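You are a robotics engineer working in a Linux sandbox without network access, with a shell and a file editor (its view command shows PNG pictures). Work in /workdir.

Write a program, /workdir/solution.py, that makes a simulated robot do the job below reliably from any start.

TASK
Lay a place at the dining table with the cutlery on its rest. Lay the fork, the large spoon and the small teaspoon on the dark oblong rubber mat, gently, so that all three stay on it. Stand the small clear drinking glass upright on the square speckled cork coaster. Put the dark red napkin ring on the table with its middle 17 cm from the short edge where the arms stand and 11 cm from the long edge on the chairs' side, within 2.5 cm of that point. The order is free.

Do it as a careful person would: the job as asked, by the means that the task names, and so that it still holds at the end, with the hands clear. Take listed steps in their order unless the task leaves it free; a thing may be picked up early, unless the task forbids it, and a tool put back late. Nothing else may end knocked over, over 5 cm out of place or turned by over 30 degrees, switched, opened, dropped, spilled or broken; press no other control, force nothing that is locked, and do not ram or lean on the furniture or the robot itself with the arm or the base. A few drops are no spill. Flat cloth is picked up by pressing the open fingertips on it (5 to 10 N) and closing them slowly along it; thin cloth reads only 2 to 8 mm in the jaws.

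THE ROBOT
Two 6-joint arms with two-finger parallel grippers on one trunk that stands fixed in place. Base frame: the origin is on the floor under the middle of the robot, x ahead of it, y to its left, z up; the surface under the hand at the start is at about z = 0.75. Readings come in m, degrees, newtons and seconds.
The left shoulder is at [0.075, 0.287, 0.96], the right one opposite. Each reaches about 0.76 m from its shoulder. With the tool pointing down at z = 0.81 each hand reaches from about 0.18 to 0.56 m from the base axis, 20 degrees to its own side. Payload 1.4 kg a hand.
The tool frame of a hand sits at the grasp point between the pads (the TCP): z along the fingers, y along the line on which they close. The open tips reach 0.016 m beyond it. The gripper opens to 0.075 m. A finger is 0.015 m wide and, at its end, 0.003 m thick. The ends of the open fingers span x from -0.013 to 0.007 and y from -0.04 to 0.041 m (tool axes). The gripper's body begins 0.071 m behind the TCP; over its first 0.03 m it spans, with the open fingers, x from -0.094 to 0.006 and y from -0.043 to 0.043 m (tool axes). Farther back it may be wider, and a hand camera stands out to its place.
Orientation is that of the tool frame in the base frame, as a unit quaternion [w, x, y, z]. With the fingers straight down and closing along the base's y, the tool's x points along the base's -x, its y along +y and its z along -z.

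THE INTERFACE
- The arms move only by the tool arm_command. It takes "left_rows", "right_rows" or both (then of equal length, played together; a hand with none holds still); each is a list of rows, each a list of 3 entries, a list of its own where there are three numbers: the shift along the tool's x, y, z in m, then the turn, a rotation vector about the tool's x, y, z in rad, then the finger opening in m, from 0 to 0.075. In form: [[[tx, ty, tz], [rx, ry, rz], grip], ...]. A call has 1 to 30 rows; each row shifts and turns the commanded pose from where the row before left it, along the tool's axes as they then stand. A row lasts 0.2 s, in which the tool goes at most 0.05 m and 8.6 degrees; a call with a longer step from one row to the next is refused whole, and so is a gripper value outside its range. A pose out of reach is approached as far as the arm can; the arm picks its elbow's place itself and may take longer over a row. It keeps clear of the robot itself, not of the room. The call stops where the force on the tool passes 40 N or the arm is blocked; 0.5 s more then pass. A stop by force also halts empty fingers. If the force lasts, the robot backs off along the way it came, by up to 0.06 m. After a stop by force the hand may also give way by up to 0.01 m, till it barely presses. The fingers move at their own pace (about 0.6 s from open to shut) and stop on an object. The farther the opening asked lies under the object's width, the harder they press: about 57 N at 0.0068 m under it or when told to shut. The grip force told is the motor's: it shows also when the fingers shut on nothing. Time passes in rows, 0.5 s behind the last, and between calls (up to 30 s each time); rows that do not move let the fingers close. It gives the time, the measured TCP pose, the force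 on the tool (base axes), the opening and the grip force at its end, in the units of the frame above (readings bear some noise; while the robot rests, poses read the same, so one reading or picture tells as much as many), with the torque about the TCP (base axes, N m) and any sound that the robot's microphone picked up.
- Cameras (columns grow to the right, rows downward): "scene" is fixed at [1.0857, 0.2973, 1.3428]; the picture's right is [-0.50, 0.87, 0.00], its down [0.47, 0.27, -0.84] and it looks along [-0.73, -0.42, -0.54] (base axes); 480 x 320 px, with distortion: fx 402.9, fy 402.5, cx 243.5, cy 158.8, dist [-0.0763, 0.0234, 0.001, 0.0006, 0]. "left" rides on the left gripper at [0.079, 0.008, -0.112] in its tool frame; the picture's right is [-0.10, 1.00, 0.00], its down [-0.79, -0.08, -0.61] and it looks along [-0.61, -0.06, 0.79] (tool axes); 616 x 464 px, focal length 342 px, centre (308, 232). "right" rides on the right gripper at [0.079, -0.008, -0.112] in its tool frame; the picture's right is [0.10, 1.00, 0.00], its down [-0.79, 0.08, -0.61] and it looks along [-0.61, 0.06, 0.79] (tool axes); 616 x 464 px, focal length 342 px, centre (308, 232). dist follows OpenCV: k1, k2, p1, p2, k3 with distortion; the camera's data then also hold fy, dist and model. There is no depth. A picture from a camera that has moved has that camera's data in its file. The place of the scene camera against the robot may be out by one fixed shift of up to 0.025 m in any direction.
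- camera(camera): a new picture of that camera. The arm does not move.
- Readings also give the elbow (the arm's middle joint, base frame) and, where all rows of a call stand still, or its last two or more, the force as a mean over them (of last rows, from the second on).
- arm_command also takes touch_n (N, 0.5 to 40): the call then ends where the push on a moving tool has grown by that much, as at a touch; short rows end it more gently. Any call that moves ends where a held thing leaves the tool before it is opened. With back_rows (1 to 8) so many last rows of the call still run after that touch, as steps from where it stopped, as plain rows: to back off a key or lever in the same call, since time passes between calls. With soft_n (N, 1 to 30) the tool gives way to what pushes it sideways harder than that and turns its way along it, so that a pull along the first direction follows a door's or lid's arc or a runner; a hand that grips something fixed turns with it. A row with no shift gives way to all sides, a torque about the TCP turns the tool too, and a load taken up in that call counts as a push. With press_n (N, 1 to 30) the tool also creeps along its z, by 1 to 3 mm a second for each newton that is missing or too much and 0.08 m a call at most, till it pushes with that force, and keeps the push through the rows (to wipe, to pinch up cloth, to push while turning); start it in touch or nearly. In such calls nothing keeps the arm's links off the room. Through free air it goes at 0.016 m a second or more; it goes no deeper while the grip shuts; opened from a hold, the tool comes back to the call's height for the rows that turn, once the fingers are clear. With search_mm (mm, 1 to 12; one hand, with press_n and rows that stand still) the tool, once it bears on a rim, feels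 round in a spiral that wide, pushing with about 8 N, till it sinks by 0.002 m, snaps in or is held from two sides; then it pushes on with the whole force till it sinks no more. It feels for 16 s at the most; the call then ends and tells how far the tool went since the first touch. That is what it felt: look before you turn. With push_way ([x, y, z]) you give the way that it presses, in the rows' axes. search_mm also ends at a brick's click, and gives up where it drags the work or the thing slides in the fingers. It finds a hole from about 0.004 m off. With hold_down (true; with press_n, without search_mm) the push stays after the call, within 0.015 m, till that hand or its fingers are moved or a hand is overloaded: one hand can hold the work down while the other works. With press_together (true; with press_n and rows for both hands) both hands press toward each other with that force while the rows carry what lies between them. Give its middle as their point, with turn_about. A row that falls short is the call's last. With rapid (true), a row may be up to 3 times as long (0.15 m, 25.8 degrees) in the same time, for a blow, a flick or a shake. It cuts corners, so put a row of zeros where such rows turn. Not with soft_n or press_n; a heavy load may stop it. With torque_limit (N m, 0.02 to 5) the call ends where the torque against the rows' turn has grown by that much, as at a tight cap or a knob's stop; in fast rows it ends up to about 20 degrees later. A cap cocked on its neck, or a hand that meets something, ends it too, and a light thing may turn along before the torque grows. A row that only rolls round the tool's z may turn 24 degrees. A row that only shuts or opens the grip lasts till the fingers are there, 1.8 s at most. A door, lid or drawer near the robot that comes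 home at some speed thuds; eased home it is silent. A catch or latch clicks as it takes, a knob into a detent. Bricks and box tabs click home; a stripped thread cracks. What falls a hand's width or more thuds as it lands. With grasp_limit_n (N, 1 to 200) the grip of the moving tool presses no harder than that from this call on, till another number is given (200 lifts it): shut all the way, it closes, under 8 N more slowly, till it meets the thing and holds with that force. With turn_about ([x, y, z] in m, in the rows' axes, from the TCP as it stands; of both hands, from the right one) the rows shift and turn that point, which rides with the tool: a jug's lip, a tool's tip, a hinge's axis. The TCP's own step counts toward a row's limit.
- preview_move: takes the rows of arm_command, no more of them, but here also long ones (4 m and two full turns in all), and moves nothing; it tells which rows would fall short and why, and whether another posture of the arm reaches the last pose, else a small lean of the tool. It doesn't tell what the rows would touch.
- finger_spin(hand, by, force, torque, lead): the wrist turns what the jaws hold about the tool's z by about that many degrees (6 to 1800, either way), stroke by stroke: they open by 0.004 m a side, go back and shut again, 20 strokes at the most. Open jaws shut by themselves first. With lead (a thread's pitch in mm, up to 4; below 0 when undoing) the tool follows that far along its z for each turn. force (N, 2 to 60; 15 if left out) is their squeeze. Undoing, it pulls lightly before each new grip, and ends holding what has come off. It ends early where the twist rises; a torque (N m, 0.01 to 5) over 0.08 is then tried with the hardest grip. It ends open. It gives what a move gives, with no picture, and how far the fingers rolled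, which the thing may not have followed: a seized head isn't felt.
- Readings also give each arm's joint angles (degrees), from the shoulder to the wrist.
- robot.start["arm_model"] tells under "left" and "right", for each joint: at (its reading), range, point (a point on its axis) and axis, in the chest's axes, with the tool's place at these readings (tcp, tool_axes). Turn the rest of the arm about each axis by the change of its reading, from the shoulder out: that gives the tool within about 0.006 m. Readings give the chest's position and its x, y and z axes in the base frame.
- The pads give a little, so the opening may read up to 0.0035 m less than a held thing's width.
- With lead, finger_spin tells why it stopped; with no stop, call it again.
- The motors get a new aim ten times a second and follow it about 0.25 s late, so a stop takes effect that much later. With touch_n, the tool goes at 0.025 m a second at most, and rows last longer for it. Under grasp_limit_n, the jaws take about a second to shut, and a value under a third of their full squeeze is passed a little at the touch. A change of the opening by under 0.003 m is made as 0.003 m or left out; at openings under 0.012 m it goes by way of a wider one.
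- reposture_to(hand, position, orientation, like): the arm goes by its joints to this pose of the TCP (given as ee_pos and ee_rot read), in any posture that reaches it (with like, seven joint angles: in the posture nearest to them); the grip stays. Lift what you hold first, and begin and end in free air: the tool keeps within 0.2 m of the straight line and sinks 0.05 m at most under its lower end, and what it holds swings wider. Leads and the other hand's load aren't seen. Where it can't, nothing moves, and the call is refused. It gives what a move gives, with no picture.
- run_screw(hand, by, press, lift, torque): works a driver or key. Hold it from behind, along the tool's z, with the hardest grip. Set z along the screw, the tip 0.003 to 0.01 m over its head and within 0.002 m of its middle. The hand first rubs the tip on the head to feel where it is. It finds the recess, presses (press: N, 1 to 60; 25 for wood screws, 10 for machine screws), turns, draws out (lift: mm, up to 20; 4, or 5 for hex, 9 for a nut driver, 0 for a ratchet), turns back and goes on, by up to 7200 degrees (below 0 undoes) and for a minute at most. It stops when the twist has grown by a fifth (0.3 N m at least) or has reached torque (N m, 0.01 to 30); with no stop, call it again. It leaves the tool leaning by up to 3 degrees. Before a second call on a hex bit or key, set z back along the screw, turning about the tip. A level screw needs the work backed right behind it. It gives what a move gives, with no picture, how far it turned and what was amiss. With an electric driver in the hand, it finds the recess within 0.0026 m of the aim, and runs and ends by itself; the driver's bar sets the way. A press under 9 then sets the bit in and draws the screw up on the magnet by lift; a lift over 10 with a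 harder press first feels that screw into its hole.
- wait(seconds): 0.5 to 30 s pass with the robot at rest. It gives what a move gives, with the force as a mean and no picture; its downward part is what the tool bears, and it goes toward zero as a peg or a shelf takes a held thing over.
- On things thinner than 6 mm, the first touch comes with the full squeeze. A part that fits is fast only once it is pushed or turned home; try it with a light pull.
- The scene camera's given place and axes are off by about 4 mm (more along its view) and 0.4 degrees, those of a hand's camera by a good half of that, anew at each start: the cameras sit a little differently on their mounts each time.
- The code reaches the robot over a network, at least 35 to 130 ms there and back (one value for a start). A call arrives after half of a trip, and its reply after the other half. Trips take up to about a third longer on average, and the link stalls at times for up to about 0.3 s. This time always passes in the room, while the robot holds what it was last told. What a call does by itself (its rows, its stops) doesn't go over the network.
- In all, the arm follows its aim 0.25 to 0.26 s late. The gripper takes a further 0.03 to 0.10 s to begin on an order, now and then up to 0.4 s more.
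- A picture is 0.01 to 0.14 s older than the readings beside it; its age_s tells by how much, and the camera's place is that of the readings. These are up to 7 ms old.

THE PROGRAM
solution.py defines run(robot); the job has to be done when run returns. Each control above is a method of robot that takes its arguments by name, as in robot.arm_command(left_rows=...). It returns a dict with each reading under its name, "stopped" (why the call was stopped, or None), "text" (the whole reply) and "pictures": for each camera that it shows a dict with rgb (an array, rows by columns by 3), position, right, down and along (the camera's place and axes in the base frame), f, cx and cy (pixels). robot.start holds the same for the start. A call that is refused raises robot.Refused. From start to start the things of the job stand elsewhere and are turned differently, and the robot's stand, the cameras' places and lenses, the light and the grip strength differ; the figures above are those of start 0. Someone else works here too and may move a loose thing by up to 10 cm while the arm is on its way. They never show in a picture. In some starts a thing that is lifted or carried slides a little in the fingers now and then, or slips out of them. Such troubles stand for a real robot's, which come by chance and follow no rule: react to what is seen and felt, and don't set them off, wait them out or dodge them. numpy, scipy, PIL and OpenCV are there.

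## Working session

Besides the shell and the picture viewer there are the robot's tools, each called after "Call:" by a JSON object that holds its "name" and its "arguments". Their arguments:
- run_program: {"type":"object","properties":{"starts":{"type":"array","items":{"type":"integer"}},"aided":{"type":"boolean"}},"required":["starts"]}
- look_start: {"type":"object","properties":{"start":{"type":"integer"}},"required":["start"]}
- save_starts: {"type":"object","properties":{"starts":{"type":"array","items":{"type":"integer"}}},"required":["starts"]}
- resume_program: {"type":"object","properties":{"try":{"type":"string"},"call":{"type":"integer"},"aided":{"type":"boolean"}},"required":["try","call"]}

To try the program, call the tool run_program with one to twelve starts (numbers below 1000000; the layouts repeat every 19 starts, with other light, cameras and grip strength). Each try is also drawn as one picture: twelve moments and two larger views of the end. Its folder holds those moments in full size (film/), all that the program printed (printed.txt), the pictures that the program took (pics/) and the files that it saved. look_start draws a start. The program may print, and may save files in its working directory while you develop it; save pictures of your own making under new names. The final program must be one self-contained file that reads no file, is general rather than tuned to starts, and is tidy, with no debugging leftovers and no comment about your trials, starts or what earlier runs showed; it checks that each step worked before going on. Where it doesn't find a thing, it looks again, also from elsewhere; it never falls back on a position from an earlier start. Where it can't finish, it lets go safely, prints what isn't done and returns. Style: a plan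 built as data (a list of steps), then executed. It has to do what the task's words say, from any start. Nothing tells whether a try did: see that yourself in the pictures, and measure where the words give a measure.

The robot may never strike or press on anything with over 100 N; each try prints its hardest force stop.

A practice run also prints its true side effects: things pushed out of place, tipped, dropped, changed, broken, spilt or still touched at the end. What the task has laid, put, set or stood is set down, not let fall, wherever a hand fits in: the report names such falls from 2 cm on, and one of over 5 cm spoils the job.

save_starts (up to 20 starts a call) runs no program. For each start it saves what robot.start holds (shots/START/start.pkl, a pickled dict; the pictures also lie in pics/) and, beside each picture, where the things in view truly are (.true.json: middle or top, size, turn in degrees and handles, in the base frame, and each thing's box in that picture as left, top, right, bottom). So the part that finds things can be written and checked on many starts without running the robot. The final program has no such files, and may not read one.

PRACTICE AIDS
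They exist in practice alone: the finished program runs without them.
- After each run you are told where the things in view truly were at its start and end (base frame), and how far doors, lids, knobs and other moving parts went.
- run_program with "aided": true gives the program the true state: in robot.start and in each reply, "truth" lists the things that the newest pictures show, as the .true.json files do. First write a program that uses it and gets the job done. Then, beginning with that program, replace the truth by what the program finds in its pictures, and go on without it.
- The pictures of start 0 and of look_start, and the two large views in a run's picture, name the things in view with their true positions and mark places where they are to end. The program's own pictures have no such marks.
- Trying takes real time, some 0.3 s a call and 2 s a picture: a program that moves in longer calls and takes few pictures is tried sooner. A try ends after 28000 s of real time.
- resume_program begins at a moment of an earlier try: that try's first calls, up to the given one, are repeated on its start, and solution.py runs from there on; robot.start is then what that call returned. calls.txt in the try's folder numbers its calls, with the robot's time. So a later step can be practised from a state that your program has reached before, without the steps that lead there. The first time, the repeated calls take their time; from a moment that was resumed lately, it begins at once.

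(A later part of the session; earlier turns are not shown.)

Call:
{"name": "run_program", "arguments": {"starts": [40,64,46,47,48,49,69,70,71,53,54,55]}}

```text
start 40: the program ran to its end; ended at 282 s after 232 calls; force stops 0; side effects: none; picture: runs/019_start40/film.png
truly, at the start (base frame, m): table fork middle [0.4, -0.07, 0.752], turned -180.0 degrees; drip mat middle [0.42, 0.03, 0.756], turned 90.0 degrees; table spoon middle [0.4, -0.13, 0.753], turned -180.0 degrees; teaspoon middle [0.45, 0.13, 0.752], turned -180.0 degrees; napkin ring middle [0.468, 0.284, 0.765], turned -155.0 degrees; left table setting top [0.57, -0.08, 0.75], turned 90.0 degrees; juice glass middle [0.644, 0.054, 0.793], turned 47.0 degrees; coaster middle [0.298, 0.152, 0.753], turned -7.0 degrees; vitamin tablet middle [0.34, 0.33, 0.757], turned 0.0 degrees; vitamin tablet middle [0.32, 0.33, 0.757], turned 0.0 degrees; vitamin dish middle [0.32, 0.33, 0.757], turned 0.0 degrees; vitamin tablet middle [0.3, 0.33, 0.757], turned 0.0 degrees; mon lid middle [0.39, 0.427, 0.772], turned to -0.0 degrees (shut 0.0, open 110.0); salt shaker middle [0.6, 0.3, 0.792], turned 0.0 degrees; tue lid middle [0.42, 0.427, 0.772], turned to -0.0 degrees (shut 0.0, open 110.0); wed lid middle [0.45, 0.427, 0.772], turned to -0.0 degrees (shut 0.0, open 110.0)
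truly, at the end (base frame, m): table fork middle [0.439, 0.031, 0.764], turned -180.0 degrees; drip mat middle [0.42, 0.03, 0.756], turned 90.0 degrees; table spoon middle [0.403, 0.002, 0.765], turned 180.0 degrees; teaspoon middle [0.45, 0.061, 0.764], turned 180.0 degrees; napkin ring middle [0.424, -0.149, 0.765], turned -156.0 degrees; left table setting top [0.57, -0.08, 0.75], turned 90.0 degrees; juice glass middle [0.297, 0.155, 0.799], turned 18.0 degrees; coaster middle [0.298, 0.152, 0.753], turned -7.0 degrees; vitamin tablet middle [0.3, 0.33, 0.757], turned 0.0 degrees; vitamin tablet middle [0.32, 0.33, 0.757], turned 0.0 degrees; vitamin dish middle [0.32, 0.33, 0.757], turned 0.0 degrees; vitamin tablet middle [0.34, 0.33, 0.757], turned 0.0 degrees; mon lid middle [0.39, 0.427, 0.772], turned to -0.0 degrees (shut 0.0, open 110.0); tue lid middle [0.42, 0.427, 0.772], turned to -0.0 degrees (shut 0.0, open 110.0); wed lid middle [0.45, 0.427, 0.772], turned to -0.0 degrees (shut 0.0, open 110.0); thu lid middle [0.48, 0.427, 0.772], turned to -0.0 degrees (shut 0.0, open 110.0)
truly, parts that move: mon lid turns from 0 (shut) to 110 (open) degrees: -0 at the start, -0 to -0 on the way, -0 at the end; tue lid turns from 0 (shut) to 110 (open) degrees: -0 at the start, -0 to -0 on the way, -0 at the end; wed lid turns from 0 (shut) to 110 (open) degrees: -0 at the start, -0 to -0 on the way, -0 at the end; thu lid turns from 0 (shut) to 110 (open) degrees: -0 at the start, -0 to -0 on the way, -0 at the end; sat lid turns from 0 (shut) to 110 (open) degrees: -0 at the start, -0 to -0 on the way, -0 at the end; fri lid turns from 0 (shut) to 110 (open) degrees: -0 at the start, -0 to -0 on the way, -0 at the end; sun lid turns from 0 (shut) to 110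 (open) degrees: -0 at the start, -0 to -0 on the way, -0 at the end

start 64: the program ran to its end; ended at 310 s after 259 calls; force stops 0; side effects: none; picture: runs/019_start64/film.png
truly, at the start (base frame, m): table fork middle [0.4, -0.17, 0.752], turned -180.0 degrees; drip mat middle [0.42, -0.07, 0.756], turned 90.0 degrees; table spoon middle [0.4, -0.23, 0.753], turned 180.0 degrees; teaspoon middle [0.475, 0.046, 0.752], turned 9.0 degrees; napkin ring middle [0.414, 0.127, 0.765], turned -106.0 degrees; left table setting top [0.57, -0.18, 0.75], turned 90.0 degrees; juice glass middle [0.498, 0.122, 0.793], turned 77.0 degrees; coaster middle [0.326, 0.119, 0.753], turned 5.0 degrees; vitamin tablet middle [0.32, 0.23, 0.757], turned 0.0 degrees; vitamin tablet middle [0.3, 0.23, 0.757], turned 0.0 degrees; vitamin tablet middle [0.34, 0.23, 0.757], turned 0.0 degrees; vitamin dish middle [0.32, 0.23, 0.757], turned 0.0 degrees; mon lid middle [0.39, 0.326, 0.772], turned to -0.0 degrees (shut 0.0, open 110.0); tue lid middle [0.42, 0.326, 0.772], turned to -0.0 degrees (shut 0.0, open 110.0); wed lid middle [0.45, 0.326, 0.772], turned to -0.0 degrees (shut 0.0, open 110.0); thu lid middle [0.48, 0.326, 0.772], turned to -0.0 degrees (shut 0.0, open 110.0)
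truly, at the end (base frame, m): table fork middle [0.434, -0.072, 0.764], turned 180.0 degrees; drip mat middle [0.42, -0.07, 0.756], turned 90.0 degrees; table spoon middle [0.399, -0.101, 0.765], turned -180.0 degrees; teaspoon middle [0.42, -0.039, 0.764], turned -1.0 degrees; napkin ring middle [0.415, -0.249, 0.765], turned -109.0 degrees; left table setting top [0.57, -0.18, 0.75], turned 90.0 degrees; juice glass middle [0.323, 0.117, 0.799], turned 76.0 degrees; coaster middle [0.326, 0.119, 0.753], turned 5.0 degrees; vitamin tablet middle [0.3, 0.23, 0.757], turned 0.0 degrees; vitamin tablet middle [0.32, 0.23, 0.757], turned 0.0 degrees; vitamin dish middle [0.32, 0.23, 0.757], turned 0.0 degrees; mon lid middle [0.39, 0.326, 0.772], turned to -0.0 degrees (shut 0.0, open 110.0); vitamin tablet middle [0.34, 0.23, 0.757], turned 0.0 degrees; tue lid middle [0.42, 0.326, 0.772], turned to -0.0 degrees (shut 0.0, open 110.0); wed lid middle [0.45, 0.326, 0.772], turned to -0.0 degrees (shut 0.0, open 110.0); thu lid middle [0.48, 0.326, 0.772], turned to -0.0 degrees (shut 0.0, open 110.0)
truly, parts that move: mon lid turns from 0 (shut) to 110 (open) degrees: -0 at the start, -0 to -0 on the way, -0 at the end; tue lid turns from 0 (shut) to 110 (open) degrees: -0 at the start, -0 to -0 on the way, -0 at the end; wed lid turns from 0 (shut) to 110 (open) degrees: -0 at the start, -0 to -0 on the way, -0 at the end; thu lid turns from 0 (shut) to 110 (open) degrees: -0 at the start, -0 to -0 on the way, -0 at the end; fri lid turns from 0 (shut) to 110 (open) degrees: -0 at the start, -0 to -0 on the way, -0 at the end; sat lid turns from 0 (shut) to 110 (open) degrees: -0 at the start, -0 to -0 on the way, -0 at the end; sun lid turns from 0 (shut) to 110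 (open) degrees: -0 at the start, -0 to -0 on the way, -0 at the end
Trying again: the ring has been moved.

start 46: the program ran to its end; ended at 724 s after 588 calls; force stops 0; side effects: none; picture: runs/019_start46/film.png
truly, at the start (base frame, m): table fork middle [0.35, -0.12, 0.752], turned -180.0 degrees; drip mat middle [0.37, -0.02, 0.756], turned 90.0 degrees; table spoon middle [0.35, -0.18, 0.753], turned -180.0 degrees; teaspoon middle [0.4, 0.08, 0.752], turned -180.0 degrees; napkin ring middle [0.45, 0.177, 0.765], turned -136.0 degrees; left table setting top [0.52, -0.13, 0.75], turned 90.0 degrees; juice glass middle [0.541, 0.15, 0.793], turned 40.0 degrees; coaster middle [0.242, 0.132, 0.753], turned 170.0 degrees; vitamin tablet middle [0.29, 0.28, 0.757], turned 0.0 degrees; vitamin tablet middle [0.27, 0.28, 0.757], turned 0.0 degrees; vitamin dish middle [0.27, 0.28, 0.757], turned 0.0 degrees; vitamin tablet middle [0.25, 0.28, 0.757], turned 0.0 degrees; mon lid middle [0.34, 0.377, 0.772], turned to -0.0 degrees (shut 0.0, open 110.0); tue lid middle [0.37, 0.377, 0.772], turned to -0.0 degrees (shut 0.0, open 110.0); wed lid middle [0.4, 0.377, 0.772], turned to -0.0 degrees (shut 0.0, open 110.0); salt shaker middle [0.55, 0.25, 0.792], turned 0.0 degrees
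truly, at the end (base frame, m): table fork middle [0.393, -0.025, 0.764], turned 180.0 degrees; drip mat middle [0.373, -0.019, 0.756], turned 90.0 degrees; table spoon middle [0.353, -0.05, 0.765], turned -180.0 degrees; teaspoon middle [0.37, 0.009, 0.764], turned 180.0 degrees; napkin ring middle [0.378, -0.2, 0.765], turned -137.0 degrees; left table setting top [0.52, -0.13, 0.75], turned 90.0 degrees; juice glass middle [0.239, 0.132, 0.799], turned 31.0 degrees; coaster middle [0.242, 0.132, 0.753], turned 170.0 degrees; vitamin tablet middle [0.27, 0.28, 0.757], turned 0.0 degrees; vitamin tablet middle [0.29, 0.28, 0.757], turned 0.0 degrees; vitamin tablet middle [0.25, 0.28, 0.757], turned 0.0 degrees; vitamin dish middle [0.27, 0.28, 0.757], turned 0.0 degrees; mon lid middle [0.34, 0.377, 0.772], turned to -0.0 degrees (shut 0.0, open 110.0); tue lid middle [0.37, 0.377, 0.772], turned to -0.0 degrees (shut 0.0, open 110.0); wed lid middle [0.4, 0.377, 0.772], turned to -0.0 degrees (shut 0.0, open 110.0); thu lid middle [0.43, 0.377, 0.772], turned to -0.0 degrees (shut 0.0, open 110.0)
truly, parts that move: mon lid turns from 0 (shut) to 110 (open) degrees: -0 at the start, -0 to -0 on the way, -0 at the end; tue lid turns from 0 (shut) to 110 (open) degrees: -0 at the start, -0 to -0 on the way, -0 at the end; wed lid turns from 0 (shut) to 110 (open) degrees: -0 at the start, -0 to -0 on the way, -0 at the end; thu lid turns from 0 (shut) to 110 (open) degrees: -0 at the start, -0 to -0 on the way, -0 at the end; fri lid turns from 0 (shut) to 110 (open) degrees: -0 at the start, -0 to -0 on the way, -0 at the end; sat lid turns from 0 (shut) to 110 (open) degrees: -0 at the start, -0 to -0 on the way, -0 at the end; sun lid turns from 0 (shut) to 110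 (open) degrees: -0 at the start, -0 to -0 on the way, -0 at the end
Trying again: the fork slipped out of the fingers.
Trying again: the fork slipped out of the fingers.
Trying again: the fork was not gripped.
Trying again: the fork was not gripped.
Trying again: the fork was not gripped.
Trying again: the fork was not gripped.
Trying again: the fork was not gripped.
Trying again: the fork was not gripped.
Trying again: the fork was not gripped.
Trying again: the fork was not gripped.
Trying again: the fork was not gripped.
Trying again: the fork was not gripped.
Trying again: the fork was not gripped.
Trying again: the fork was not gripped.
Trying again: the fork was not gripped.
Trying again: the fork was not gripped.
Trying again: the fork was not gripped.
Trying again: the fork was not gripped.

start 47: the program ran to its end; ended at 283 s after 230 calls; force stops 0; side effects: none; picture: runs/019_start47/film.png
truly, at the start (base frame, m): table fork middle [0.4, -0.07, 0.752], turned -180.0 degrees; drip mat middle [0.42, 0.03, 0.756], turned 90.0 degrees; table spoon middle [0.4, -0.13, 0.753], turned 180.0 degrees; teaspoon middle [0.402, 0.128, 0.752], turned -178.0 degrees; napkin ring middle [0.474, 0.266, 0.765], turned -174.0 degrees; left table setting top [0.57, -0.08, 0.75], turned 90.0 degrees; juice glass middle [0.625, 0.162, 0.793], turned 65.0 degrees; coaster middle [0.287, 0.22, 0.753], turned -109.0 degrees; vitamin dish middle [0.32, 0.33, 0.757], turned 0.0 degrees; mon lid middle [0.39, 0.426, 0.772], turned to -0.0 degrees (shut 0.0, open 110.0); tue lid middle [0.42, 0.426, 0.772], turned to -0.0 degrees (shut 0.0, open 110.0); wed lid middle [0.45, 0.426, 0.772], turned to -0.0 degrees (shut 0.0, open 110.0); thu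 lid middle [0.48, 0.426, 0.772], turned to -0.0 degrees (shut 0.0, open 110.0); salt shaker middle [0.6, 0.3, 0.792], turned 0.0 degrees; fri lid middle [0.51, 0.426, 0.772], turned to -0.0 degrees (shut 0.0, open 110.0); vitamin organizer middle [0.48, 0.43, 0.76], turned 0.0 degrees
truly, at the end (base frame, m): table fork middle [0.435, 0.03, 0.764], turned 180.0 degrees; drip mat middle [0.42, 0.03, 0.756], turned 90.0 degrees; table spoon middle [0.405, 0.001, 0.765], turned 180.0 degrees; teaspoon middle [0.446, 0.06, 0.764], turned 179.0 degrees; napkin ring middle [0.422, -0.147, 0.765], turned -175.0 degrees; left table setting top [0.57, -0.08, 0.75], turned 90.0 degrees; juice glass middle [0.279, 0.221, 0.799], turned 25.0 degrees; coaster middle [0.287, 0.22, 0.753], turned -109.0 degrees; vitamin tablet middle [0.3, 0.33, 0.757], turned 0.0 degrees; vitamin tablet middle [0.32, 0.33, 0.757], turned 0.0 degrees; vitamin dish middle [0.32, 0.33, 0.757], turned 0.0 degrees; vitamin tablet middle [0.34, 0.33, 0.757], turned 0.0 degrees; mon lid middle [0.39, 0.426, 0.772], turned to -0.0 degrees (shut 0.0, open 110.0); tue lid middle [0.42, 0.426, 0.772], turned to -0.0 degrees (shut 0.0, open 110.0); wed lid middle [0.45, 0.426, 0.772], turned to -0.0 degrees (shut 0.0, open 110.0); thu lid middle [0.48, 0.426, 0.772], turned to -0.0 degrees (shut 0.0, open 110.0)
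truly, parts that move: mon lid turns from 0 (shut) to 110 (open) degrees: -0 at the start, -0 to -0 on the way, -0 at the end; tue lid turns from 0 (shut) to 110 (open) degrees: -0 at the start, -0 to -0 on the way, -0 at the end; wed lid turns from 0 (shut) to 110 (open) degrees: -0 at the start, -0 to -0 on the way, -0 at the end; thu lid turns from 0 (shut) to 110 (open) degrees: -0 at the start, -0 to -0 on the way, -0 at the end; fri lid turns from 0 (shut) to 110 (open) degrees: -0 at the start, -0 to -0 on the way, -0 at the end; sat lid turns from 0 (shut) to 110 (open) degrees: -0 at the start, -0 to -0 on the way, -0 at the end; sun lid turns from 0 (shut) to 110 (open) degrees: -0 at the start, -0 to -0 on the way, -0 at the end

start 48: the program ran to its end; ended at 758 s after 599 calls; force stops 0; side effects: none; picture: runs/019_start48/film.png
truly, at the start (base frame, m): table fork middle [0.4, -0.07, 0.752], turned -180.0 degrees; drip mat middle [0.42, 0.03, 0.756], turned 90.0 degrees; table spoon middle [0.4, -0.13, 0.753], turned 180.0 degrees; teaspoon middle [0.529, 0.226, 0.752], turned -175.0 degrees; napkin ring middle [0.414, 0.192, 0.765], turned 8.0 degrees; left table setting top [0.57, -0.08, 0.75], turned 90.0 degrees; juice glass middle [0.607, 0.102, 0.793], turned -21.0 degrees; coaster middle [0.293, 0.191, 0.753], turned -45.0 degrees; vitamin tablet middle [0.34, 0.33, 0.757], turned 0.0 degrees; vitamin tablet middle [0.32, 0.33, 0.757], turned 0.0 degrees; vitamin dish middle [0.32, 0.33, 0.757], turned 0.0 degrees; vitamin tablet middle [0.3, 0.33, 0.757], turned 0.0 degrees; mon lid middle [0.39, 0.426, 0.772], turned to -0.0 degrees (shut 0.0, open 110.0); tue lid middle [0.42, 0.426, 0.772], turned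 to -0.0 degrees (shut 0.0, open 110.0); salt shaker middle [0.6, 0.3, 0.792], turned 0.0 degrees; wed lid middle [0.45, 0.426, 0.772], turned to -0.0 degrees (shut 0.0, open 110.0)
truly, at the end (base frame, m): table fork middle [0.441, 0.027, 0.767], turned -180.0 degrees; drip mat middle [0.42, 0.03, 0.756], turned 90.0 degrees; table spoon middle [0.405, 0.001, 0.765], turned -180.0 degrees; teaspoon middle [0.422, 0.052, 0.764], turned 180.0 degrees; napkin ring middle [0.424, -0.148, 0.765], turned 18.0 degrees; left table setting top [0.57, -0.08, 0.75], turned 90.0 degrees; juice glass middle [0.289, 0.19, 0.799], turned -59.0 degrees; coaster middle [0.293, 0.191, 0.753], turned -45.0 degrees; vitamin tablet middle [0.3, 0.33, 0.757], turned 0.0 degrees; vitamin tablet middle [0.32, 0.33, 0.757], turned 0.0 degrees; vitamin dish middle [0.32, 0.33, 0.757], turned 0.0 degrees; vitamin tablet middle [0.34, 0.33, 0.757], turned 0.0 degrees; mon lid middle [0.39, 0.426, 0.772], turned to -0.0 degrees (shut 0.0, open 110.0); tue lid middle [0.42, 0.426, 0.772], turned to -0.0 degrees (shut 0.0, open 110.0); wed lid middle [0.45, 0.426, 0.772], turned to -0.0 degrees (shut 0.0, open 110.0); thu lid middle [0.48, 0.426, 0.772], turned to -0.0 degrees (shut 0.0, open 110.0)
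truly, parts that move: mon lid turns from 0 (shut) to 110 (open) degrees: -0 at the start, -0 to -0 on the way, -0 at the end; tue lid turns from 0 (shut) to 110 (open) degrees: -0 at the start, -0 to -0 on the way, -0 at the end; wed lid turns from 0 (shut) to 110 (open) degrees: -0 at the start, -0 to -0 on the way, -0 at the end; thu lid turns from 0 (shut) to 110 (open) degrees: -0 at the start, -0 to -0 on the way, -0 at the end; fri lid turns from 0 (shut) to 110 (open) degrees: -0 at the start, -0 to -0 on the way, -0 at the end; sat lid turns from 0 (shut) to 110 (open) degrees: -0 at the start, -0 to -0 on the way, -0 at the end; sun lid turns from 0 (shut) to 110 (open) degrees: -0 at the start, -0 to -0 on the way, -0 at the end
Trying again: the spoon slipped out of the fingers.
Trying again: the teaspoon has been moved.
Not done: the glass at its place on the coaster.

start 49: the program ran to its end; ended at 381 s after 300 calls; force stops 0; side effects: none; picture: runs/019_start49/film.png
truly, at the start (base frame, m): table fork middle [0.4, -0.12, 0.752], turned -180.0 degrees; drip mat middle [0.42, -0.02, 0.756], turned 90.0 degrees; table spoon middle [0.4, -0.18, 0.753], turned 180.0 degrees; teaspoon middle [0.37, 0.072, 0.752], turned 4.0 degrees; napkin ring middle [0.526, 0.164, 0.765], turned -145.0 degrees; left table setting top [0.57, -0.13, 0.75], turned 90.0 degrees; juice glass middle [0.607, -0.011, 0.793], turned -50.0 degrees; coaster middle [0.411, 0.167, 0.753], turned 162.0 degrees; vitamin tablet middle [0.34, 0.28, 0.757], turned 0.0 degrees; vitamin tablet middle [0.32, 0.28, 0.757], turned 0.0 degrees; vitamin dish middle [0.32, 0.28, 0.757], turned 0.0 degrees; mon lid middle [0.39, 0.376, 0.772], turned to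 -0.0 degrees (shut 0.0, open 110.0); tue lid middle [0.42, 0.376, 0.772], turned to -0.0 degrees (shut 0.0, open 110.0); wed lid middle [0.45, 0.376, 0.772], turned to -0.0 degrees (shut 0.0, open 110.0); salt shaker middle [0.6, 0.25, 0.792], turned 0.0 degrees; thu lid middle [0.48, 0.376, 0.772], turned to -0.0 degrees (shut 0.0, open 110.0)
truly, at the end (base frame, m): table fork middle [0.435, -0.018, 0.764], turned -180.0 degrees; drip mat middle [0.42, -0.02, 0.756], turned 90.0 degrees; table spoon middle [0.404, -0.049, 0.765], turned -180.0 degrees; teaspoon middle [0.419, 0.009, 0.764], turned 0.0 degrees; napkin ring middle [0.42, -0.197, 0.765], turned -145.0 degrees; left table setting top [0.57, -0.13, 0.75], turned 90.0 degrees; juice glass middle [0.411, 0.175, 0.799], turned -1.0 degrees; coaster middle [0.411, 0.167, 0.753], turned 162.0 degrees; vitamin tablet middle [0.3, 0.28, 0.757], turned 0.0 degrees; vitamin tablet middle [0.32, 0.28, 0.757], turned 0.0 degrees; vitamin dish middle [0.32, 0.28, 0.757], turned 0.0 degrees; vitamin tablet middle [0.34, 0.28, 0.757], turned 0.0 degrees; mon lid middle [0.39, 0.376, 0.772], turned to -0.0 degrees (shut 0.0, open 110.0); tue lid middle [0.42, 0.376, 0.772], turned to -0.0 degrees (shut 0.0, open 110.0); wed lid middle [0.45, 0.376, 0.772], turned to -0.0 degrees (shut 0.0, open 110.0); thu lid middle [0.48, 0.376, 0.772], turned to -0.0 degrees (shut 0.0, open 110.0)
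truly, parts that move: mon lid turns from 0 (shut) to 110 (open) degrees: -0 at the start, -0 to -0 on the way, -0 at the end; tue lid turns from 0 (shut) to 110 (open) degrees: -0 at the start, -0 to -0 on the way, -0 at the end; wed lid turns from 0 (shut) to 110 (open) degrees: -0 at the start, -0 to -0 on the way, -0 at the end; thu lid turns from 0 (shut) to 110 (open) degrees: -0 at the start, -0 to -0 on the way, -0 at the end; fri lid turns from 0 (shut) to 110 (open) degrees: -0 at the start, -0 to -0 on the way, -0 at the end; sat lid turns from 0 (shut) to 110 (open) degrees: -0 at the start, -0 to -0 on the way, -0 at the end; sun lid turns from 0 (shut) to 110 (open) degrees: -0 at the start, -0 to -0 on the way, -0 at the end
Trying again: no free way was found for the right arm.

start 69: the program ran to its end; ended at 285 s after 234 calls; force stops 0; side effects: none; picture: runs/019_start69/film.png
truly, at the start (base frame, m): table fork middle [0.35, -0.12, 0.752], turned -180.0 degrees; drip mat middle [0.37, -0.02, 0.756], turned 90.0 degrees; table spoon middle [0.35, -0.18, 0.753], turned 180.0 degrees; teaspoon middle [0.426, 0.078, 0.752], turned 1.0 degrees; napkin ring middle [0.47, 0.137, 0.765], turned 21.0 degrees; left table setting top [0.52, -0.13, 0.75], turned 90.0 degrees; juice glass middle [0.55, 0.116, 0.793], turned 83.0 degrees; coaster middle [0.248, 0.142, 0.753], turned 71.0 degrees; vitamin tablet middle [0.27, 0.28, 0.757], turned 0.0 degrees; vitamin tablet middle [0.25, 0.28, 0.757], turned 0.0 degrees; vitamin tablet middle [0.29, 0.28, 0.757], turned 0.0 degrees; vitamin dish middle [0.27, 0.28, 0.757], turned 0.0 degrees; mon lid middle [0.34, 0.376, 0.772], turned to -0.0 degrees (shut 0.0, open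 110.0); tue lid middle [0.37, 0.376, 0.772], turned to -0.0 degrees (shut 0.0, open 110.0); salt shaker middle [0.55, 0.25, 0.792], turned 0.0 degrees; wed lid middle [0.4, 0.376, 0.772], turned to -0.0 degrees (shut 0.0, open 110.0)
truly, at the end (base frame, m): table fork middle [0.388, -0.018, 0.764], turned -180.0 degrees; drip mat middle [0.37, -0.02, 0.756], turned 90.0 degrees; table spoon middle [0.355, -0.049, 0.765], turned -180.0 degrees; teaspoon middle [0.367, 0.012, 0.764], turned 0.0 degrees; napkin ring middle [0.369, -0.196, 0.765], turned 21.0 degrees; left table setting top [0.52, -0.13, 0.75], turned 90.0 degrees; juice glass middle [0.246, 0.144, 0.799], turned 13.0 degrees; coaster middle [0.248, 0.142, 0.753], turned 71.0 degrees; vitamin tablet middle [0.25, 0.28, 0.757], turned 0.0 degrees; vitamin tablet middle [0.27, 0.28, 0.757], turned 0.0 degrees; vitamin tablet middle [0.29, 0.28, 0.757], turned 0.0 degrees; vitamin dish middle [0.27, 0.28, 0.757], turned 0.0 degrees; mon lid middle [0.34, 0.376, 0.772], turned to -0.0 degrees (shut 0.0, open 110.0); tue lid middle [0.37, 0.376, 0.772], turned to -0.0 degrees (shut 0.0, open 110.0); wed lid middle [0.4, 0.376, 0.772], turned to -0.0 degrees (shut 0.0, open 110.0); thu lid middle [0.43, 0.376, 0.772], turned to -0.0 degrees (shut 0.0, open 110.0)
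truly, parts that move: mon lid turns from 0 (shut) to 110 (open) degrees: -0 at the start, -0 to -0 on the way, -0 at the end; tue lid turns from 0 (shut) to 110 (open) degrees: -0 at the start, -0 to -0 on the way, -0 at the end; wed lid turns from 0 (shut) to 110 (open) degrees: -0 at the start, -0 to -0 on the way, -0 at the end; thu lid turns from 0 (shut) to 110 (open) degrees: -0 at the start, -0 to -0 on the way, -0 at the end; fri lid turns from 0 (shut) to 110 (open) degrees: -0 at the start, -0 to -0 on the way, -0 at the end; sat lid turns from 0 (shut) to 110 (open) degrees: -0 at the start, -0 to -0 on the way, -0 at the end; sun lid turns from 0 (shut) to 110 (open) degrees: -0 at the start, -0 to -0 on the way, -0 at the end

start 70: the program did not end by itself; ended at 54 s after 54 calls; force stops 0; side effects: none; picture: runs/019_start70/film.png
truly, at the start (base frame, m): table fork middle [0.4, -0.07, 0.752], turned -180.0 degrees; drip mat middle [0.42, 0.03, 0.756], turned 90.0 degrees; table spoon middle [0.4, -0.13, 0.753], turned -180.0 degrees; teaspoon middle [0.489, 0.135, 0.752], turned 9.0 degrees; napkin ring middle [0.476, 0.223, 0.765], turned 168.0 degrees; left table setting top [0.57, -0.08, 0.75], turned 90.0 degrees; juice glass middle [0.701, 0.141, 0.793], turned -76.0 degrees; coaster middle [0.329, 0.221, 0.753], turned -72.0 degrees; vitamin tablet middle [0.32, 0.33, 0.757], turned 0.0 degrees; vitamin tablet middle [0.34, 0.33, 0.757], turned 0.0 degrees; vitamin tablet middle [0.3, 0.33, 0.757], turned 0.0 degrees; vitamin dish middle [0.32, 0.33, 0.757], turned 0.0 degrees; mon lid middle [0.39, 0.427, 0.772], turned to -0.0 degrees (shut 0.0, open 110.0); tue lid middle [0.42, 0.427, 0.772], turned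 to -0.0 degrees (shut 0.0, open 110.0); wed lid middle [0.45, 0.427, 0.772], turned to -0.0 degrees (shut 0.0, open 110.0); thu lid middle [0.48, 0.427, 0.772], turned to -0.0 degrees (shut 0.0, open 110.0)
truly, at the end (base frame, m): table fork middle [0.4, -0.07, 0.752], turned -180.0 degrees; drip mat middle [0.42, 0.03, 0.756], turned 90.0 degrees; table spoon middle [0.4, -0.13, 0.753], turned -180.0 degrees; teaspoon middle [0.489, 0.135, 0.752], turned 9.0 degrees; napkin ring middle [0.476, 0.223, 0.765], turned 168.0 degrees; left table setting top [0.57, -0.08, 0.75], turned 90.0 degrees; juice glass middle [0.701, 0.141, 0.793], turned -76.0 degrees; coaster middle [0.329, 0.221, 0.753], turned -72.0 degrees; vitamin tablet middle [0.3, 0.33, 0.757], turned 0.0 degrees; vitamin tablet middle [0.32, 0.33, 0.757], turned 0.0 degrees; vitamin dish middle [0.32, 0.33, 0.757], turned 0.0 degrees; vitamin tablet middle [0.34, 0.33, 0.757], turned 0.0 degrees; mon lid middle [0.39, 0.427, 0.772], turned to -0.0 degrees (shut 0.0, open 110.0); tue lid middle [0.42, 0.427, 0.772], turned to -0.0 degrees (shut 0.0, open 110.0); wed lid middle [0.45, 0.427, 0.772], turned to -0.0 degrees (shut 0.0, open 110.0); thu lid middle [0.48, 0.427, 0.772], turned to -0.0 degrees (shut 0.0, open 110.0)
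truly, parts that move: mon lid turns from 0 (shut) to 110 (open) degrees: -0 at the start, -0 to -0 on the way, -0 at the end; tue lid turns from 0 (shut) to 110 (open) degrees: -0 at the start, -0 to -0 on the way, -0 at the end; wed lid turns from 0 (shut) to 110 (open) degrees: -0 at the start, -0 to -0 on the way, -0 at the end; thu lid turns from 0 (shut) to 110 (open) degrees: -0 at the start, -0 to -0 on the way, -0 at the end; fri lid turns from 0 (shut) to 110 (open) degrees: -0 at the start, -0 to -0 on the way, -0 at the end; sat lid turns from 0 (shut) to 110 (open) degrees: -0 at the start, -0 to -0 on the way, -0 at the end; sun lid turns from 0 (shut) to 110 (open) degrees: -0 at the start, -0 to -0 on the way, -0 at the end

start 71: the program ran to its end; ended at 398 s after 313 calls; force stops 0; side effects: none; picture: runs/019_start71/film.png
truly, at the start (base frame, m): table fork middle [0.35, -0.07, 0.752], turned -180.0 degrees; drip mat middle [0.37, 0.03, 0.756], turned 90.0 degrees; table spoon middle [0.35, -0.13, 0.753], turned -180.0 degrees; teaspoon middle [0.487, 0.174, 0.752], turned 44.0 degrees; napkin ring middle [0.4, 0.332, 0.765], turned -55.0 degrees; left table setting top [0.52, -0.08, 0.75], turned 90.0 degrees; juice glass middle [0.601, 0.151, 0.793], turned 100.0 degrees; coaster middle [0.298, 0.225, 0.753], turned 16.0 degrees; vitamin tablet middle [0.29, 0.33, 0.757], turned 0.0 degrees; vitamin tablet middle [0.27, 0.33, 0.757], turned 0.0 degrees; vitamin dish middle [0.27, 0.33, 0.757], turned 0.0 degrees; mon lid middle [0.34, 0.427, 0.772], turned to -0.0 degrees (shut 0.0, open 110.0); tue lid middle [0.37, 0.427, 0.772], turned to -0.0 degrees (shut 0.0, open 110.0); wed lid middle [0.4, 0.427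, 0.772], turned to -0.0 degrees (shut 0.0, open 110.0); thu lid middle [0.43, 0.427, 0.772], turned to -0.0 degrees (shut 0.0, open 110.0); salt shaker middle [0.55, 0.3, 0.792], turned 0.0 degrees
truly, at the end (base frame, m): table fork middle [0.391, 0.031, 0.764], turned -179.0 degrees; drip mat middle [0.37, 0.03, 0.756], turned 90.0 degrees; table spoon middle [0.356, 0.002, 0.765], turned -180.0 degrees; teaspoon middle [0.372, 0.063, 0.764], turned 0.0 degrees; napkin ring middle [0.374, -0.151, 0.765], turned -55.0 degrees; left table setting top [0.52, -0.08, 0.75], turned 90.0 degrees; juice glass middle [0.296, 0.226, 0.799], turned 12.0 degrees; coaster middle [0.298, 0.225, 0.753], turned 15.0 degrees; vitamin tablet middle [0.27, 0.33, 0.757], turned 0.0 degrees; vitamin tablet middle [0.29, 0.33, 0.757], turned 0.0 degrees; vitamin tablet middle [0.25, 0.33, 0.757], turned 0.0 degrees; vitamin dish middle [0.27, 0.33, 0.757], turned 0.0 degrees; mon lid middle [0.34, 0.427, 0.772], turned to -0.0 degrees (shut 0.0, open 110.0); tue lid middle [0.37, 0.427, 0.772], turned to -0.0 degrees (shut 0.0, open 110.0); wed lid middle [0.4, 0.427, 0.772], turned to -0.0 degrees (shut 0.0, open 110.0); thu lid middle [0.43, 0.427, 0.772], turned to -0.0 degrees (shut 0.0, open 110.0)
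truly, parts that move: mon lid turns from 0 (shut) to 110 (open) degrees: -0 at the start, -0 to -0 on the way, -0 at the end; tue lid turns from 0 (shut) to 110 (open) degrees: -0 at the start, -0 to -0 on the way, -0 at the end; wed lid turns from 0 (shut) to 110 (open) degrees: -0 at the start, -0 to -0 on the way, -0 at the end; thu lid turns from 0 (shut) to 110 (open) degrees: -0 at the start, -0 to -0 on the way, -0 at the end; fri lid turns from 0 (shut) to 110 (open) degrees: -0 at the start, -0 to -0 on the way, -0 at the end; sun lid turns from 0 (shut) to 110 (open) degrees: -0 at the start, -0 to -0 on the way, -0 at the end; sat lid turns from 0 (shut) to 110 (open) degrees: -0 at the start, -0 to -0 on the way, -0 at the end
Trying again: the fork is not to be seen where it was.
Looking round again: the fork is not to be seen where it was.

start 53: the program ran to its end; ended at 332 s after 270 calls; force stops 0; side effects: none; picture: runs/019_start53/film.png
truly, at the start (base frame, m): table fork middle [0.45, -0.12, 0.752], turned -180.0 degrees; drip mat middle [0.47, -0.02, 0.756], turned 90.0 degrees; table spoon middle [0.45, -0.18, 0.753], turned -180.0 degrees; teaspoon middle [0.5, 0.08, 0.752], turned -180.0 degrees; napkin ring middle [0.571, 0.19, 0.765], turned 53.0 degrees; left table setting top [0.62, -0.13, 0.75], turned 90.0 degrees; juice glass middle [0.696, 0.132, 0.793], turned 107.0 degrees; coaster middle [0.354, 0.129, 0.753], turned 141.0 degrees; vitamin tablet middle [0.35, 0.28, 0.757], turned 0.0 degrees; vitamin tablet middle [0.37, 0.28, 0.757], turned 0.0 degrees; vitamin dish middle [0.37, 0.28, 0.757], turned 0.0 degrees; vitamin tablet middle [0.39, 0.28, 0.757], turned 0.0 degrees; mon lid middle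 [0.44, 0.377, 0.772], turned to -0.0 degrees (shut 0.0, open 110.0); tue lid middle [0.47, 0.377, 0.772], turned to -0.0 degrees (shut 0.0, open 110.0); wed lid middle [0.5, 0.377, 0.772], turned to -0.0 degrees (shut 0.0, open 110.0); thu lid middle [0.53, 0.377, 0.772], turned to -0.0 degrees (shut 0.0, open 110.0)
truly, at the end (base frame, m): table fork middle [0.488, -0.015, 0.764], turned 180.0 degrees; drip mat middle [0.47, -0.02, 0.756], turned 90.0 degrees; table spoon middle [0.459, -0.049, 0.765], turned -180.0 degrees; teaspoon middle [0.514, 0.008, 0.764], turned 179.0 degrees; napkin ring middle [0.461, -0.199, 0.765], turned 56.0 degrees; left table setting top [0.62, -0.13, 0.75], turned 90.0 degrees; juice glass middle [0.355, 0.13, 0.799], turned 86.0 degrees; coaster middle [0.354, 0.129, 0.753], turned 141.0 degrees; vitamin tablet middle [0.35, 0.28, 0.757], turned 0.0 degrees; vitamin tablet middle [0.37, 0.28, 0.757], turned 0.0 degrees; vitamin dish middle [0.37, 0.28, 0.757], turned 0.0 degrees; vitamin tablet middle [0.39, 0.28, 0.757], turned 0.0 degrees; mon lid middle [0.44, 0.377, 0.772], turned to -0.0 degrees (shut 0.0, open 110.0); tue lid middle [0.47, 0.377, 0.772], turned to -0.0 degrees (shut 0.0, open 110.0); wed lid middle [0.5, 0.377, 0.772], turned to -0.0 degrees (shut 0.0, open 110.0); thu lid middle [0.53, 0.377, 0.772], turned to -0.0 degrees (shut 0.0, open 110.0)
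truly, parts that move: mon lid turns from 0 (shut) to 110 (open) degrees: -0 at the start, -0 to -0 on the way, -0 at the end; tue lid turns from 0 (shut) to 110 (open) degrees: -0 at the start, -0 to -0 on the way, -0 at the end; wed lid turns from 0 (shut) to 110 (open) degrees: -0 at the start, -0 to -0 on the way, -0 at the end; thu lid turns from 0 (shut) to 110 (open) degrees: -0 at the start, -0 to -0 on the way, -0 at the end; fri lid turns from 0 (shut) to 110 (open) degrees: -0 at the start, -0 to -0 on the way, -0 at the end; sat lid turns from 0 (shut) to 110 (open) degrees: -0 at the start, -0 to -0 on the way, -0 at the end; sun lid turns from 0 (shut) to 110 (open) degrees: -0 at the start, -0 to -0 on the way, -0 at the end

start 54: the program ran to its end; ended at 404 s after 328 calls; force stops 0; side effects: none; picture: runs/019_start54/film.png
truly, at the start (base frame, m): table fork middle [0.4, -0.12, 0.752], turned -180.0 degrees; drip mat middle [0.42, -0.02, 0.756], turned 90.0 degrees; table spoon middle [0.4, -0.18, 0.753], turned 180.0 degrees; teaspoon middle [0.45, 0.08, 0.752], turned 180.0 degrees; napkin ring middle [0.457, 0.202, 0.765], turned 118.0 degrees; left table setting top [0.57, -0.13, 0.75], turned 90.0 degrees; juice glass middle [0.699, 0.129, 0.793], turned 140.0 degrees; coaster middle [0.304, 0.171, 0.753], turned 77.0 degrees; vitamin tablet middle [0.3, 0.28, 0.757], turned 0.0 degrees; vitamin tablet middle [0.32, 0.28, 0.757], turned 0.0 degrees; vitamin dish middle [0.32, 0.28, 0.757], turned 0.0 degrees; vitamin tablet middle [0.34, 0.28, 0.757], turned 0.0 degrees; mon lid middle [0.39, 0.376, 0.772], turned to -0.0 degrees (shut 0.0, open 110.0); tue lid middle [0.42, 0.376, 0.772], turned to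 -0.0 degrees (shut 0.0, open 110.0); wed lid middle [0.45, 0.376, 0.772], turned to -0.0 degrees (shut 0.0, open 110.0); thu lid middle [0.48, 0.376, 0.772], turned to -0.0 degrees (shut 0.0, open 110.0)
truly, at the end (base frame, m): table fork middle [0.434, -0.022, 0.764], turned 180.0 degrees; drip mat middle [0.42, -0.02, 0.756], turned 90.0 degrees; table spoon middle [0.4, -0.052, 0.765], turned 180.0 degrees; teaspoon middle [0.416, 0.01, 0.764], turned 179.0 degrees; napkin ring middle [0.412, -0.196, 0.765], turned 117.0 degrees; left table setting top [0.57, -0.13, 0.75], turned 90.0 degrees; juice glass middle [0.302, 0.171, 0.799], turned 79.0 degrees; coaster middle [0.304, 0.171, 0.753], turned 77.0 degrees; vitamin tablet middle [0.3, 0.28, 0.757], turned 0.0 degrees; vitamin tablet middle [0.32, 0.28, 0.757], turned 0.0 degrees; vitamin dish middle [0.32, 0.28, 0.757], turned 0.0 degrees; vitamin tablet middle [0.34, 0.28, 0.757], turned 0.0 degrees; mon lid middle [0.39, 0.376, 0.772], turned to -0.0 degrees (shut 0.0, open 110.0); tue lid middle [0.42, 0.376, 0.772], turned to -0.0 degrees (shut 0.0, open 110.0); wed lid middle [0.45, 0.376, 0.772], turned to -0.0 degrees (shut 0.0, open 110.0); thu lid middle [0.48, 0.376, 0.772], turned to -0.0 degrees (shut 0.0, open 110.0)
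truly, parts that move: mon lid turns from 0 (shut) to 110 (open) degrees: -0 at the start, -0 to -0 on the way, -0 at the end; tue lid turns from 0 (shut) to 110 (open) degrees: -0 at the start, -0 to -0 on the way, -0 at the end; wed lid turns from 0 (shut) to 110 (open) degrees: -0 at the start, -0 to -0 on the way, -0 at the end; thu lid turns from 0 (shut) to 110 (open) degrees: -0 at the start, -0 to -0 on the way, -0 at the end; sat lid turns from 0 (shut) to 110 (open) degrees: -0 at the start, -0 to -0 on the way, -0 at the end; sun lid turns from 0 (shut) to 110 (open) degrees: -0 at the start, -0 to -0 on the way, -0 at the end; fri lid turns from 0 (shut) to 110 (open) degrees: -0 at the start, -0 to -0 on the way, -0 at the end

start 55: the program ran to its end; ended at 295 s after 240 calls; force stops 0; side effects: none; picture: runs/019_start55/film.png
truly, at the start (base frame, m): table fork middle [0.4, -0.07, 0.752], turned -180.0 degrees; drip mat middle [0.42, 0.03, 0.756], turned 90.0 degrees; table spoon middle [0.4, -0.13, 0.753], turned 180.0 degrees; teaspoon middle [0.5, 0.203, 0.752], turned -36.0 degrees; napkin ring middle [0.361, 0.262, 0.765], turned 97.0 degrees; left table setting top [0.57, -0.08, 0.75], turned 90.0 degrees; juice glass middle [0.697, 0.176, 0.793], turned 84.0 degrees; coaster middle [0.282, 0.164, 0.753], turned 97.0 degrees; vitamin tablet middle [0.34, 0.33, 0.757], turned 0.0 degrees; vitamin dish middle [0.32, 0.33, 0.757], turned 0.0 degrees; mon lid middle [0.39, 0.426, 0.772], turned to -0.0 degrees (shut 0.0, open 110.0); tue lid middle [0.42, 0.426, 0.772], turned to -0.0 degrees (shut 0.0, open 110.0); wed lid middle [0.45, 0.426, 0.772], turned to -0.0 degrees (shut 0.0, open 110.0); thu lid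 middle [0.48, 0.426, 0.772], turned to -0.0 degrees (shut 0.0, open 110.0); vitamin organizer middle [0.48, 0.43, 0.76], turned 0.0 degrees; fri lid middle [0.51, 0.426, 0.772], turned to -0.0 degrees (shut 0.0, open 110.0)
truly, at the end (base frame, m): table fork middle [0.434, 0.033, 0.764], turned 180.0 degrees; drip mat middle [0.42, 0.03, 0.756], turned 90.0 degrees; table spoon middle [0.403, 0.0, 0.765], turned 180.0 degrees; teaspoon middle [0.419, 0.063, 0.764], turned -1.0 degrees; napkin ring middle [0.424, -0.148, 0.765], turned 96.0 degrees; left table setting top [0.57, -0.08, 0.75], turned 90.0 degrees; juice glass middle [0.278, 0.162, 0.799], turned 24.0 degrees; coaster middle [0.282, 0.164, 0.753], turned 97.0 degrees; vitamin tablet middle [0.3, 0.33, 0.757], turned 0.0 degrees; vitamin tablet middle [0.32, 0.33, 0.757], turned 0.0 degrees; vitamin dish middle [0.32, 0.33, 0.757], turned 0.0 degrees; vitamin tablet middle [0.34, 0.33, 0.757], turned 0.0 degrees; mon lid middle [0.39, 0.426, 0.772], turned to -0.0 degrees (shut 0.0, open 110.0); tue lid middle [0.42, 0.426, 0.772], turned to -0.0 degrees (shut 0.0, open 110.0); wed lid middle [0.45, 0.426, 0.772], turned to -0.0 degrees (shut 0.0, open 110.0); thu lid middle [0.48, 0.426, 0.772], turned to -0.0 degrees (shut 0.0, open 110.0)
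truly, parts that move: mon lid turns from 0 (shut) to 110 (open) degrees: -0 at the start, -0 to -0 on the way, -0 at the end; tue lid turns from 0 (shut) to 110 (open) degrees: -0 at the start, -0 to -0 on the way, -0 at the end; wed lid turns from 0 (shut) to 110 (open) degrees: -0 at the start, -0 to -0 on the way, -0 at the end; thu lid turns from 0 (shut) to 110 (open) degrees: -0 at the start, -0 to -0 on the way, -0 at the end; fri lid turns from 0 (shut) to 110 (open) degrees: -0 at the start, -0 to -0 on the way, -0 at the end; sat lid turns from 0 (shut) to 110 (open) degrees: -0 at the start, -0 to -0 on the way, -0 at the end; sun lid turns from 0 (shut) to 110 (open) degrees: -0 at the start, -0 to -0 on the way, -0 at the end
```

```bash
cd /workdir; ls -la runs/019_start70 runs/019_start70/pics | head -40; cat runs/019_start70/printed.txt; tail -8 runs/019_start70/calls.txt | cut -c1-300; cat runs/019_start70/dev.txt | tail
```

```text
runs/019_start70:
total 1660
drwxr-xr-x  4 agent agent    4096 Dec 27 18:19 .
drwxr-xr-x 54 agent agent    4096 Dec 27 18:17 ..
-rw-r--r--  1 agent agent    1029 Jan  1  1970 calls.txt
drwxr-xr-x  2 agent agent    4096 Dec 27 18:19 film
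-rw-r--r--  1 agent agent 1611283 Jan  1  1970 film.png
drwxr-xr-x  2 agent agent    4096 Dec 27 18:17 pics
-rw-r--r--  1 agent agent       0 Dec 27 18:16 printed.txt
-rw-r--r--  1 agent agent   64943 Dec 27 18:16 solution.py

runs/019_start70/pics:
total 6616
drwxr-xr-x 2 agent agent   4096 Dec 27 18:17 .
drwxr-xr-x 4 agent agent   4096 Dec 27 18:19 ..
-rw-r--r-- 1 agent agent    198 Jan  1  1970 000_left.json
-rw-r--r-- 1 agent agent 463183 Jan  1  1970 000_left.png
-rw-r--r-- 1 agent agent    197 Jan  1  1970 000_right.json
-rw-r--r-- 1 agent agent 380739 Jan  1  1970 000_right.png
-rw-r--r-- 1 agent agent    271 Jan  1  1970 000_scene.json
-rw-r--r-- 1 agent agent 229859 Jan  1  1970 000_scene.png
-rw-r--r-- 1 agent agent    199 Jan  1  1970 007_left.json
-rw-r--r-- 1 agent agent 464294 Jan  1  1970 007_left.png
-rw-r--r-- 1 agent agent    197 Jan  1  1970 012_left.json
-rw-r--r-- 1 agent agent 474823 Jan  1  1970 012_left.png
-rw-r--r-- 1 agent agent    197 Jan  1  1970 016_left.json
-rw-r--r-- 1 agent agent 454802 Jan  1  1970 016_left.png
-rw-r--r-- 1 agent agent    199 Jan  1  1970 021_left.json
-rw-r--r-- 1 agent agent 457893 Jan  1  1970 021_left.png
-rw-r--r-- 1 agent agent    199 Jan  1  1970 026_left.json
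-rw-r--r-- 1 agent agent 466867 Jan  1  1970 026_left.png
-rw-r--r-- 1 agent agent    199 Jan  1  1970 031_left.json
-rw-r--r-- 1 agent agent 467276 Jan  1  1970 031_left.png
-rw-r--r-- 1 agent agent    198 Jan  1  1970 035_left.json
-rw-r--r-- 1 agent agent 460798 Jan  1  1970 035_left.png
-rw-r--r-- 1 agent agent    198 Jan  1  1970 040_right.json
-rw-r--r-- 1 agent agent 391174 Jan  1  1970 040_right.png
-rw-r--r-- 1 agent agent    199 Jan  1  1970 045_right.json
-rw-r--r-- 1 agent agent 382239 Jan  1  1970 045_right.png
-rw-r--r-- 1 agent agent    198 Jan  1  1970 049_right.json
47 46.2 s preview_move
48 48.8 s arm_command
49 50.0 s wait
50 50.1 s camera
51 50.3 s preview_move
52 53.0 s arm_command
53 54.1 s wait
54 54.2 s cameracat: runs/019_start70/dev.txt: No such file or directory
```

```bash
cd /workdir && grep -v "locate .* 13 " runs/019_start46/dev.txt | sed -n '/choose fork/,$p' | cut -c1-200 | head -90
```

```text
choose fork ['0.7', '0.0']
== fork right  yaw 1 tilt 0
travel right 18 top 0.850
  locate fork 1 ['1.15'] [ 1.1 -0.5]
near d[0.8, -0.1, 0.2] r[0.2, -0.0, -0.1] F[-1, 0, 2] w34.2
  locate fork 1 ['1.15'] [-0.6  0.8]
down d[1.2, -0.1, -2.5] r[0.2, -0.4, -0.0] F[-2, -2, 5] w34.2
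shut d[1.2, -2.5, -2.5] r[-0.4, -0.3, 0.1] F[-3, -3, 4] w11.4
lifted d[0.0, -3.5, 22.5] r[-0.5, 0.1, 0.1] F[-1, 0, -4] w11.4
travel right 26 top 0.797
STOPPED 88 -0.01] | right_ft_force: [-0.8, -0.3, 0.5] | right_wrist_torque: [0.0, 0.0, -0.01] | right_grip_width: 0.0 | right_finger_force: 39.1 | right_joint angles: [32.3, 45.9, 0.0, 82.3, 54.3, 89.
!! 90 the fork slipped out of the fingers
  locate fork 1 ['0.51', '0.91', '0.00'] [ -6.8 -37.2]
choose fork ['3.7', '3.7']
== fork left  yaw 2 tilt 16
travel right 64 top 0.980
travel left 86 top 0.976
  locate fork 1 ['1.15'] [-2.2 -4. ]
near d[-0.6, -0.3, -0.4] r[-0.1, -0.1, -0.2] F[-1, 0, 1] w33.4
  locate fork 1 ['1.15'] [0.4 2.3]
down d[-2.2, -2.6, -0.4] r[-0.3, -0.4, -0.4] F[0, -2, 2] w33.4
shut d[-1.6, -3.5, -0.7] r[-0.6, -0.4, -0.2] F[-3, 3, 3] w11.4
lifted d[-3.8, -3.4, 22.5] r[-0.0, 0.2, -0.4] F[0, 0, -3] w11.4
travel left 22 top 0.801
STOPPED 109 .001] | right_ft_force: [0.2, 0.1, 0.1] | right_wrist_torque: [-0.04, 0.02, -0.01] | right_grip_width: 0.0239 | right_finger_force: 0.0 | right_joint angles: [3.2, -10.3, 0.0, 114.1, 78.7,
!! 111 the fork slipped out of the fingers
  locate fork 1 ['0.15', '0.93', '0.00'] [ -9.1 -30.9]
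choose fork ['8.0', '6.8', '12.1', '10.8']
choose teaspoon ['0.0', '0.4']
== teaspoon left  yaw 1 tilt 0
travel left 33 top 0.847
  locate teaspoon 1 ['1.15'] [-1.1  0.3]
near d[0.1, -1.2, 0.6] r[-0.0, -0.3, 0.0] F[0, -1, 2] w31.9
  locate teaspoon 1 ['1.15'] [-1.1 -0.3]
down d[-0.4, 0.1, -3.7] r[-0.1, -0.3, 0.0] F[-5, 3, 2] w31.9
shut d[0.7, -1.4, -3.9] r[-0.3, -0.3, 0.3] F[-4, 2, 2] w9.5
lifted d[-1.4, -0.5, 19.7] r[-0.1, 0.3, 0.3] F[-2, 2, -2] w9.5
travel left 19 top 0.796
  locate mat 1 ['0.63', '0.00', '0.00'] [-3.7 -0.9]
near d[0.6, -0.0, 0.2] r[0.1, -0.4, -0.2] F[0, -1, 1] w9.5
down d[-0.0, -0.0, 0.6] r[-0.1, -0.2, 0.1] F[1, -1, 2] w9.5
  locate mat 1 ['0.64', '0.00', '0.00'] [ 1.7 -4.4]
  locate teaspoon 1 ['1.13'] [-1.5  2.1]
choose fork ['9.7', '8.7', '13.8', '12.7']
choose ring ['0.8', '3.9']
== ring left  yaw -50 tilt 35
travel left 53 top 0.849
  locate ring 1 ['1.15'] [-4.3  2.5]
near d[-0.6, -0.3, -0.4] r[0.1, 0.1, -0.2] F[-2, 1, 0] w66.1
  locate ring 1 ['1.15'] [-1.1 -0.7]
near d[-0.6, -0.2, -0.1] r[-0.2, 0.1, -0.0] F[-4, -1, 0] w66.1
  locate ring 1 ['1.05'] [-0.2  1.6]
down d[0.2, -0.1, 0.6] r[-0.2, 0.3, 0.0] F[-5, 2, 3] w66.1
shut d[3.1, -0.5, 1.3] r[0.1, -0.4, 0.2] F[0, 0, 2] w44.1
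lifted d[2.5, 0.2, 27.9] r[0.2, -0.2, 0.1] F[0, -1, -4] w44.1
travel left 87 top 0.815
near d[0.7, 0.0, -0.3] r[-0.2, 0.1, 0.2] F[4, -7, -1] w44.1
down d[1.1, -1.1, 3.8] r[-0.2, -0.1, 0.0] F[-3, 6, 3] w44.1
  locate ring 1 ['1.13'] [ 7.6 -7.3]
choose fork ['9.7', '8.7', '13.6', '14.0']
choose glass ['0.3', '3.3']
== glass left  yaw -80 tilt 21
travel left 81 top 0.887
  locate glass 1 ['1.07'] [-0.5  0.7]
near d[0.2, 1.0, 0.6] r[-0.1, 0.1, 0.2] F[1, 0, 2] w74.9
  locate glass 1 ['1.13'] [-1.1 -2.2]
near d[-0.8, 0.3, 0.9] r[0.1, 0.2, 0.0] F[-9, 2, -2] w74.9
  locate glass 1 ['1.09'] [-0.2  0. ]
down d[0.4, 0.6, 0.6] r[0.1, 0.2, 0.2] F[-4, 2, 1] w74.9
shut d[0.9, 0.3, -1.8] r[-0.0, 0.1, 0.1] F[-3, 2, 1] w56.6
lifted d[1.2, 1.3, 24.2] r[0.1, 0.4, 0.2] F[0, 0, -4] w56.6
travel left 63 top 0.835
  locate coaster 1 ['0.88', '0.00', '0.00'] [-4.1 -0.9]
near d[1.1, 0.2, 0.3] r[-0.0, 0.1, 0.4] F[1, 0, 1] w56.6
down d[-1.5, 2.4, 1.7] r[0.3, 0.4, 0.1] F[-2, 2, 9] w56.6
  locate coaster 1 ['0.90', '0.00', '0.00'] [1.7 0.1]
  locate glass 1 ['0.77', '0.00', '0.00'] [-1.1 -1.4]
choose fork ['9.7', '8.7', '13.7', '13.6']
== fork right  yaw -0 tilt 16
travel left 69 top 0.980
travel right 56 top 0.980
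  locate fork 1 ['1.15'] [0.3 4.3]
near d[-0.8, -0.5, -1.2] r[-0.2, 0.2, 0.1] F[1, 1, -2] w33.8
  locate fork 1 ['1.11'] [-0.  -1.2]
down d[-2.2, -0.2, 6.2] r[0.3, 0.3, 0.3] F[-5, -3, 13] w33.8
shut d[-1.7, 12.8, 6.7] r[3.0, 0.3, 0.9] F[-2, 0, 11] w0.0
!! 201 the fork was not gripped
  locate fork 1 ['1.15'] [0.2 1. ]
choose fork ['12.9', '12.9', '16.9', '16.9']
== fork left  yaw 0 tilt 32
```

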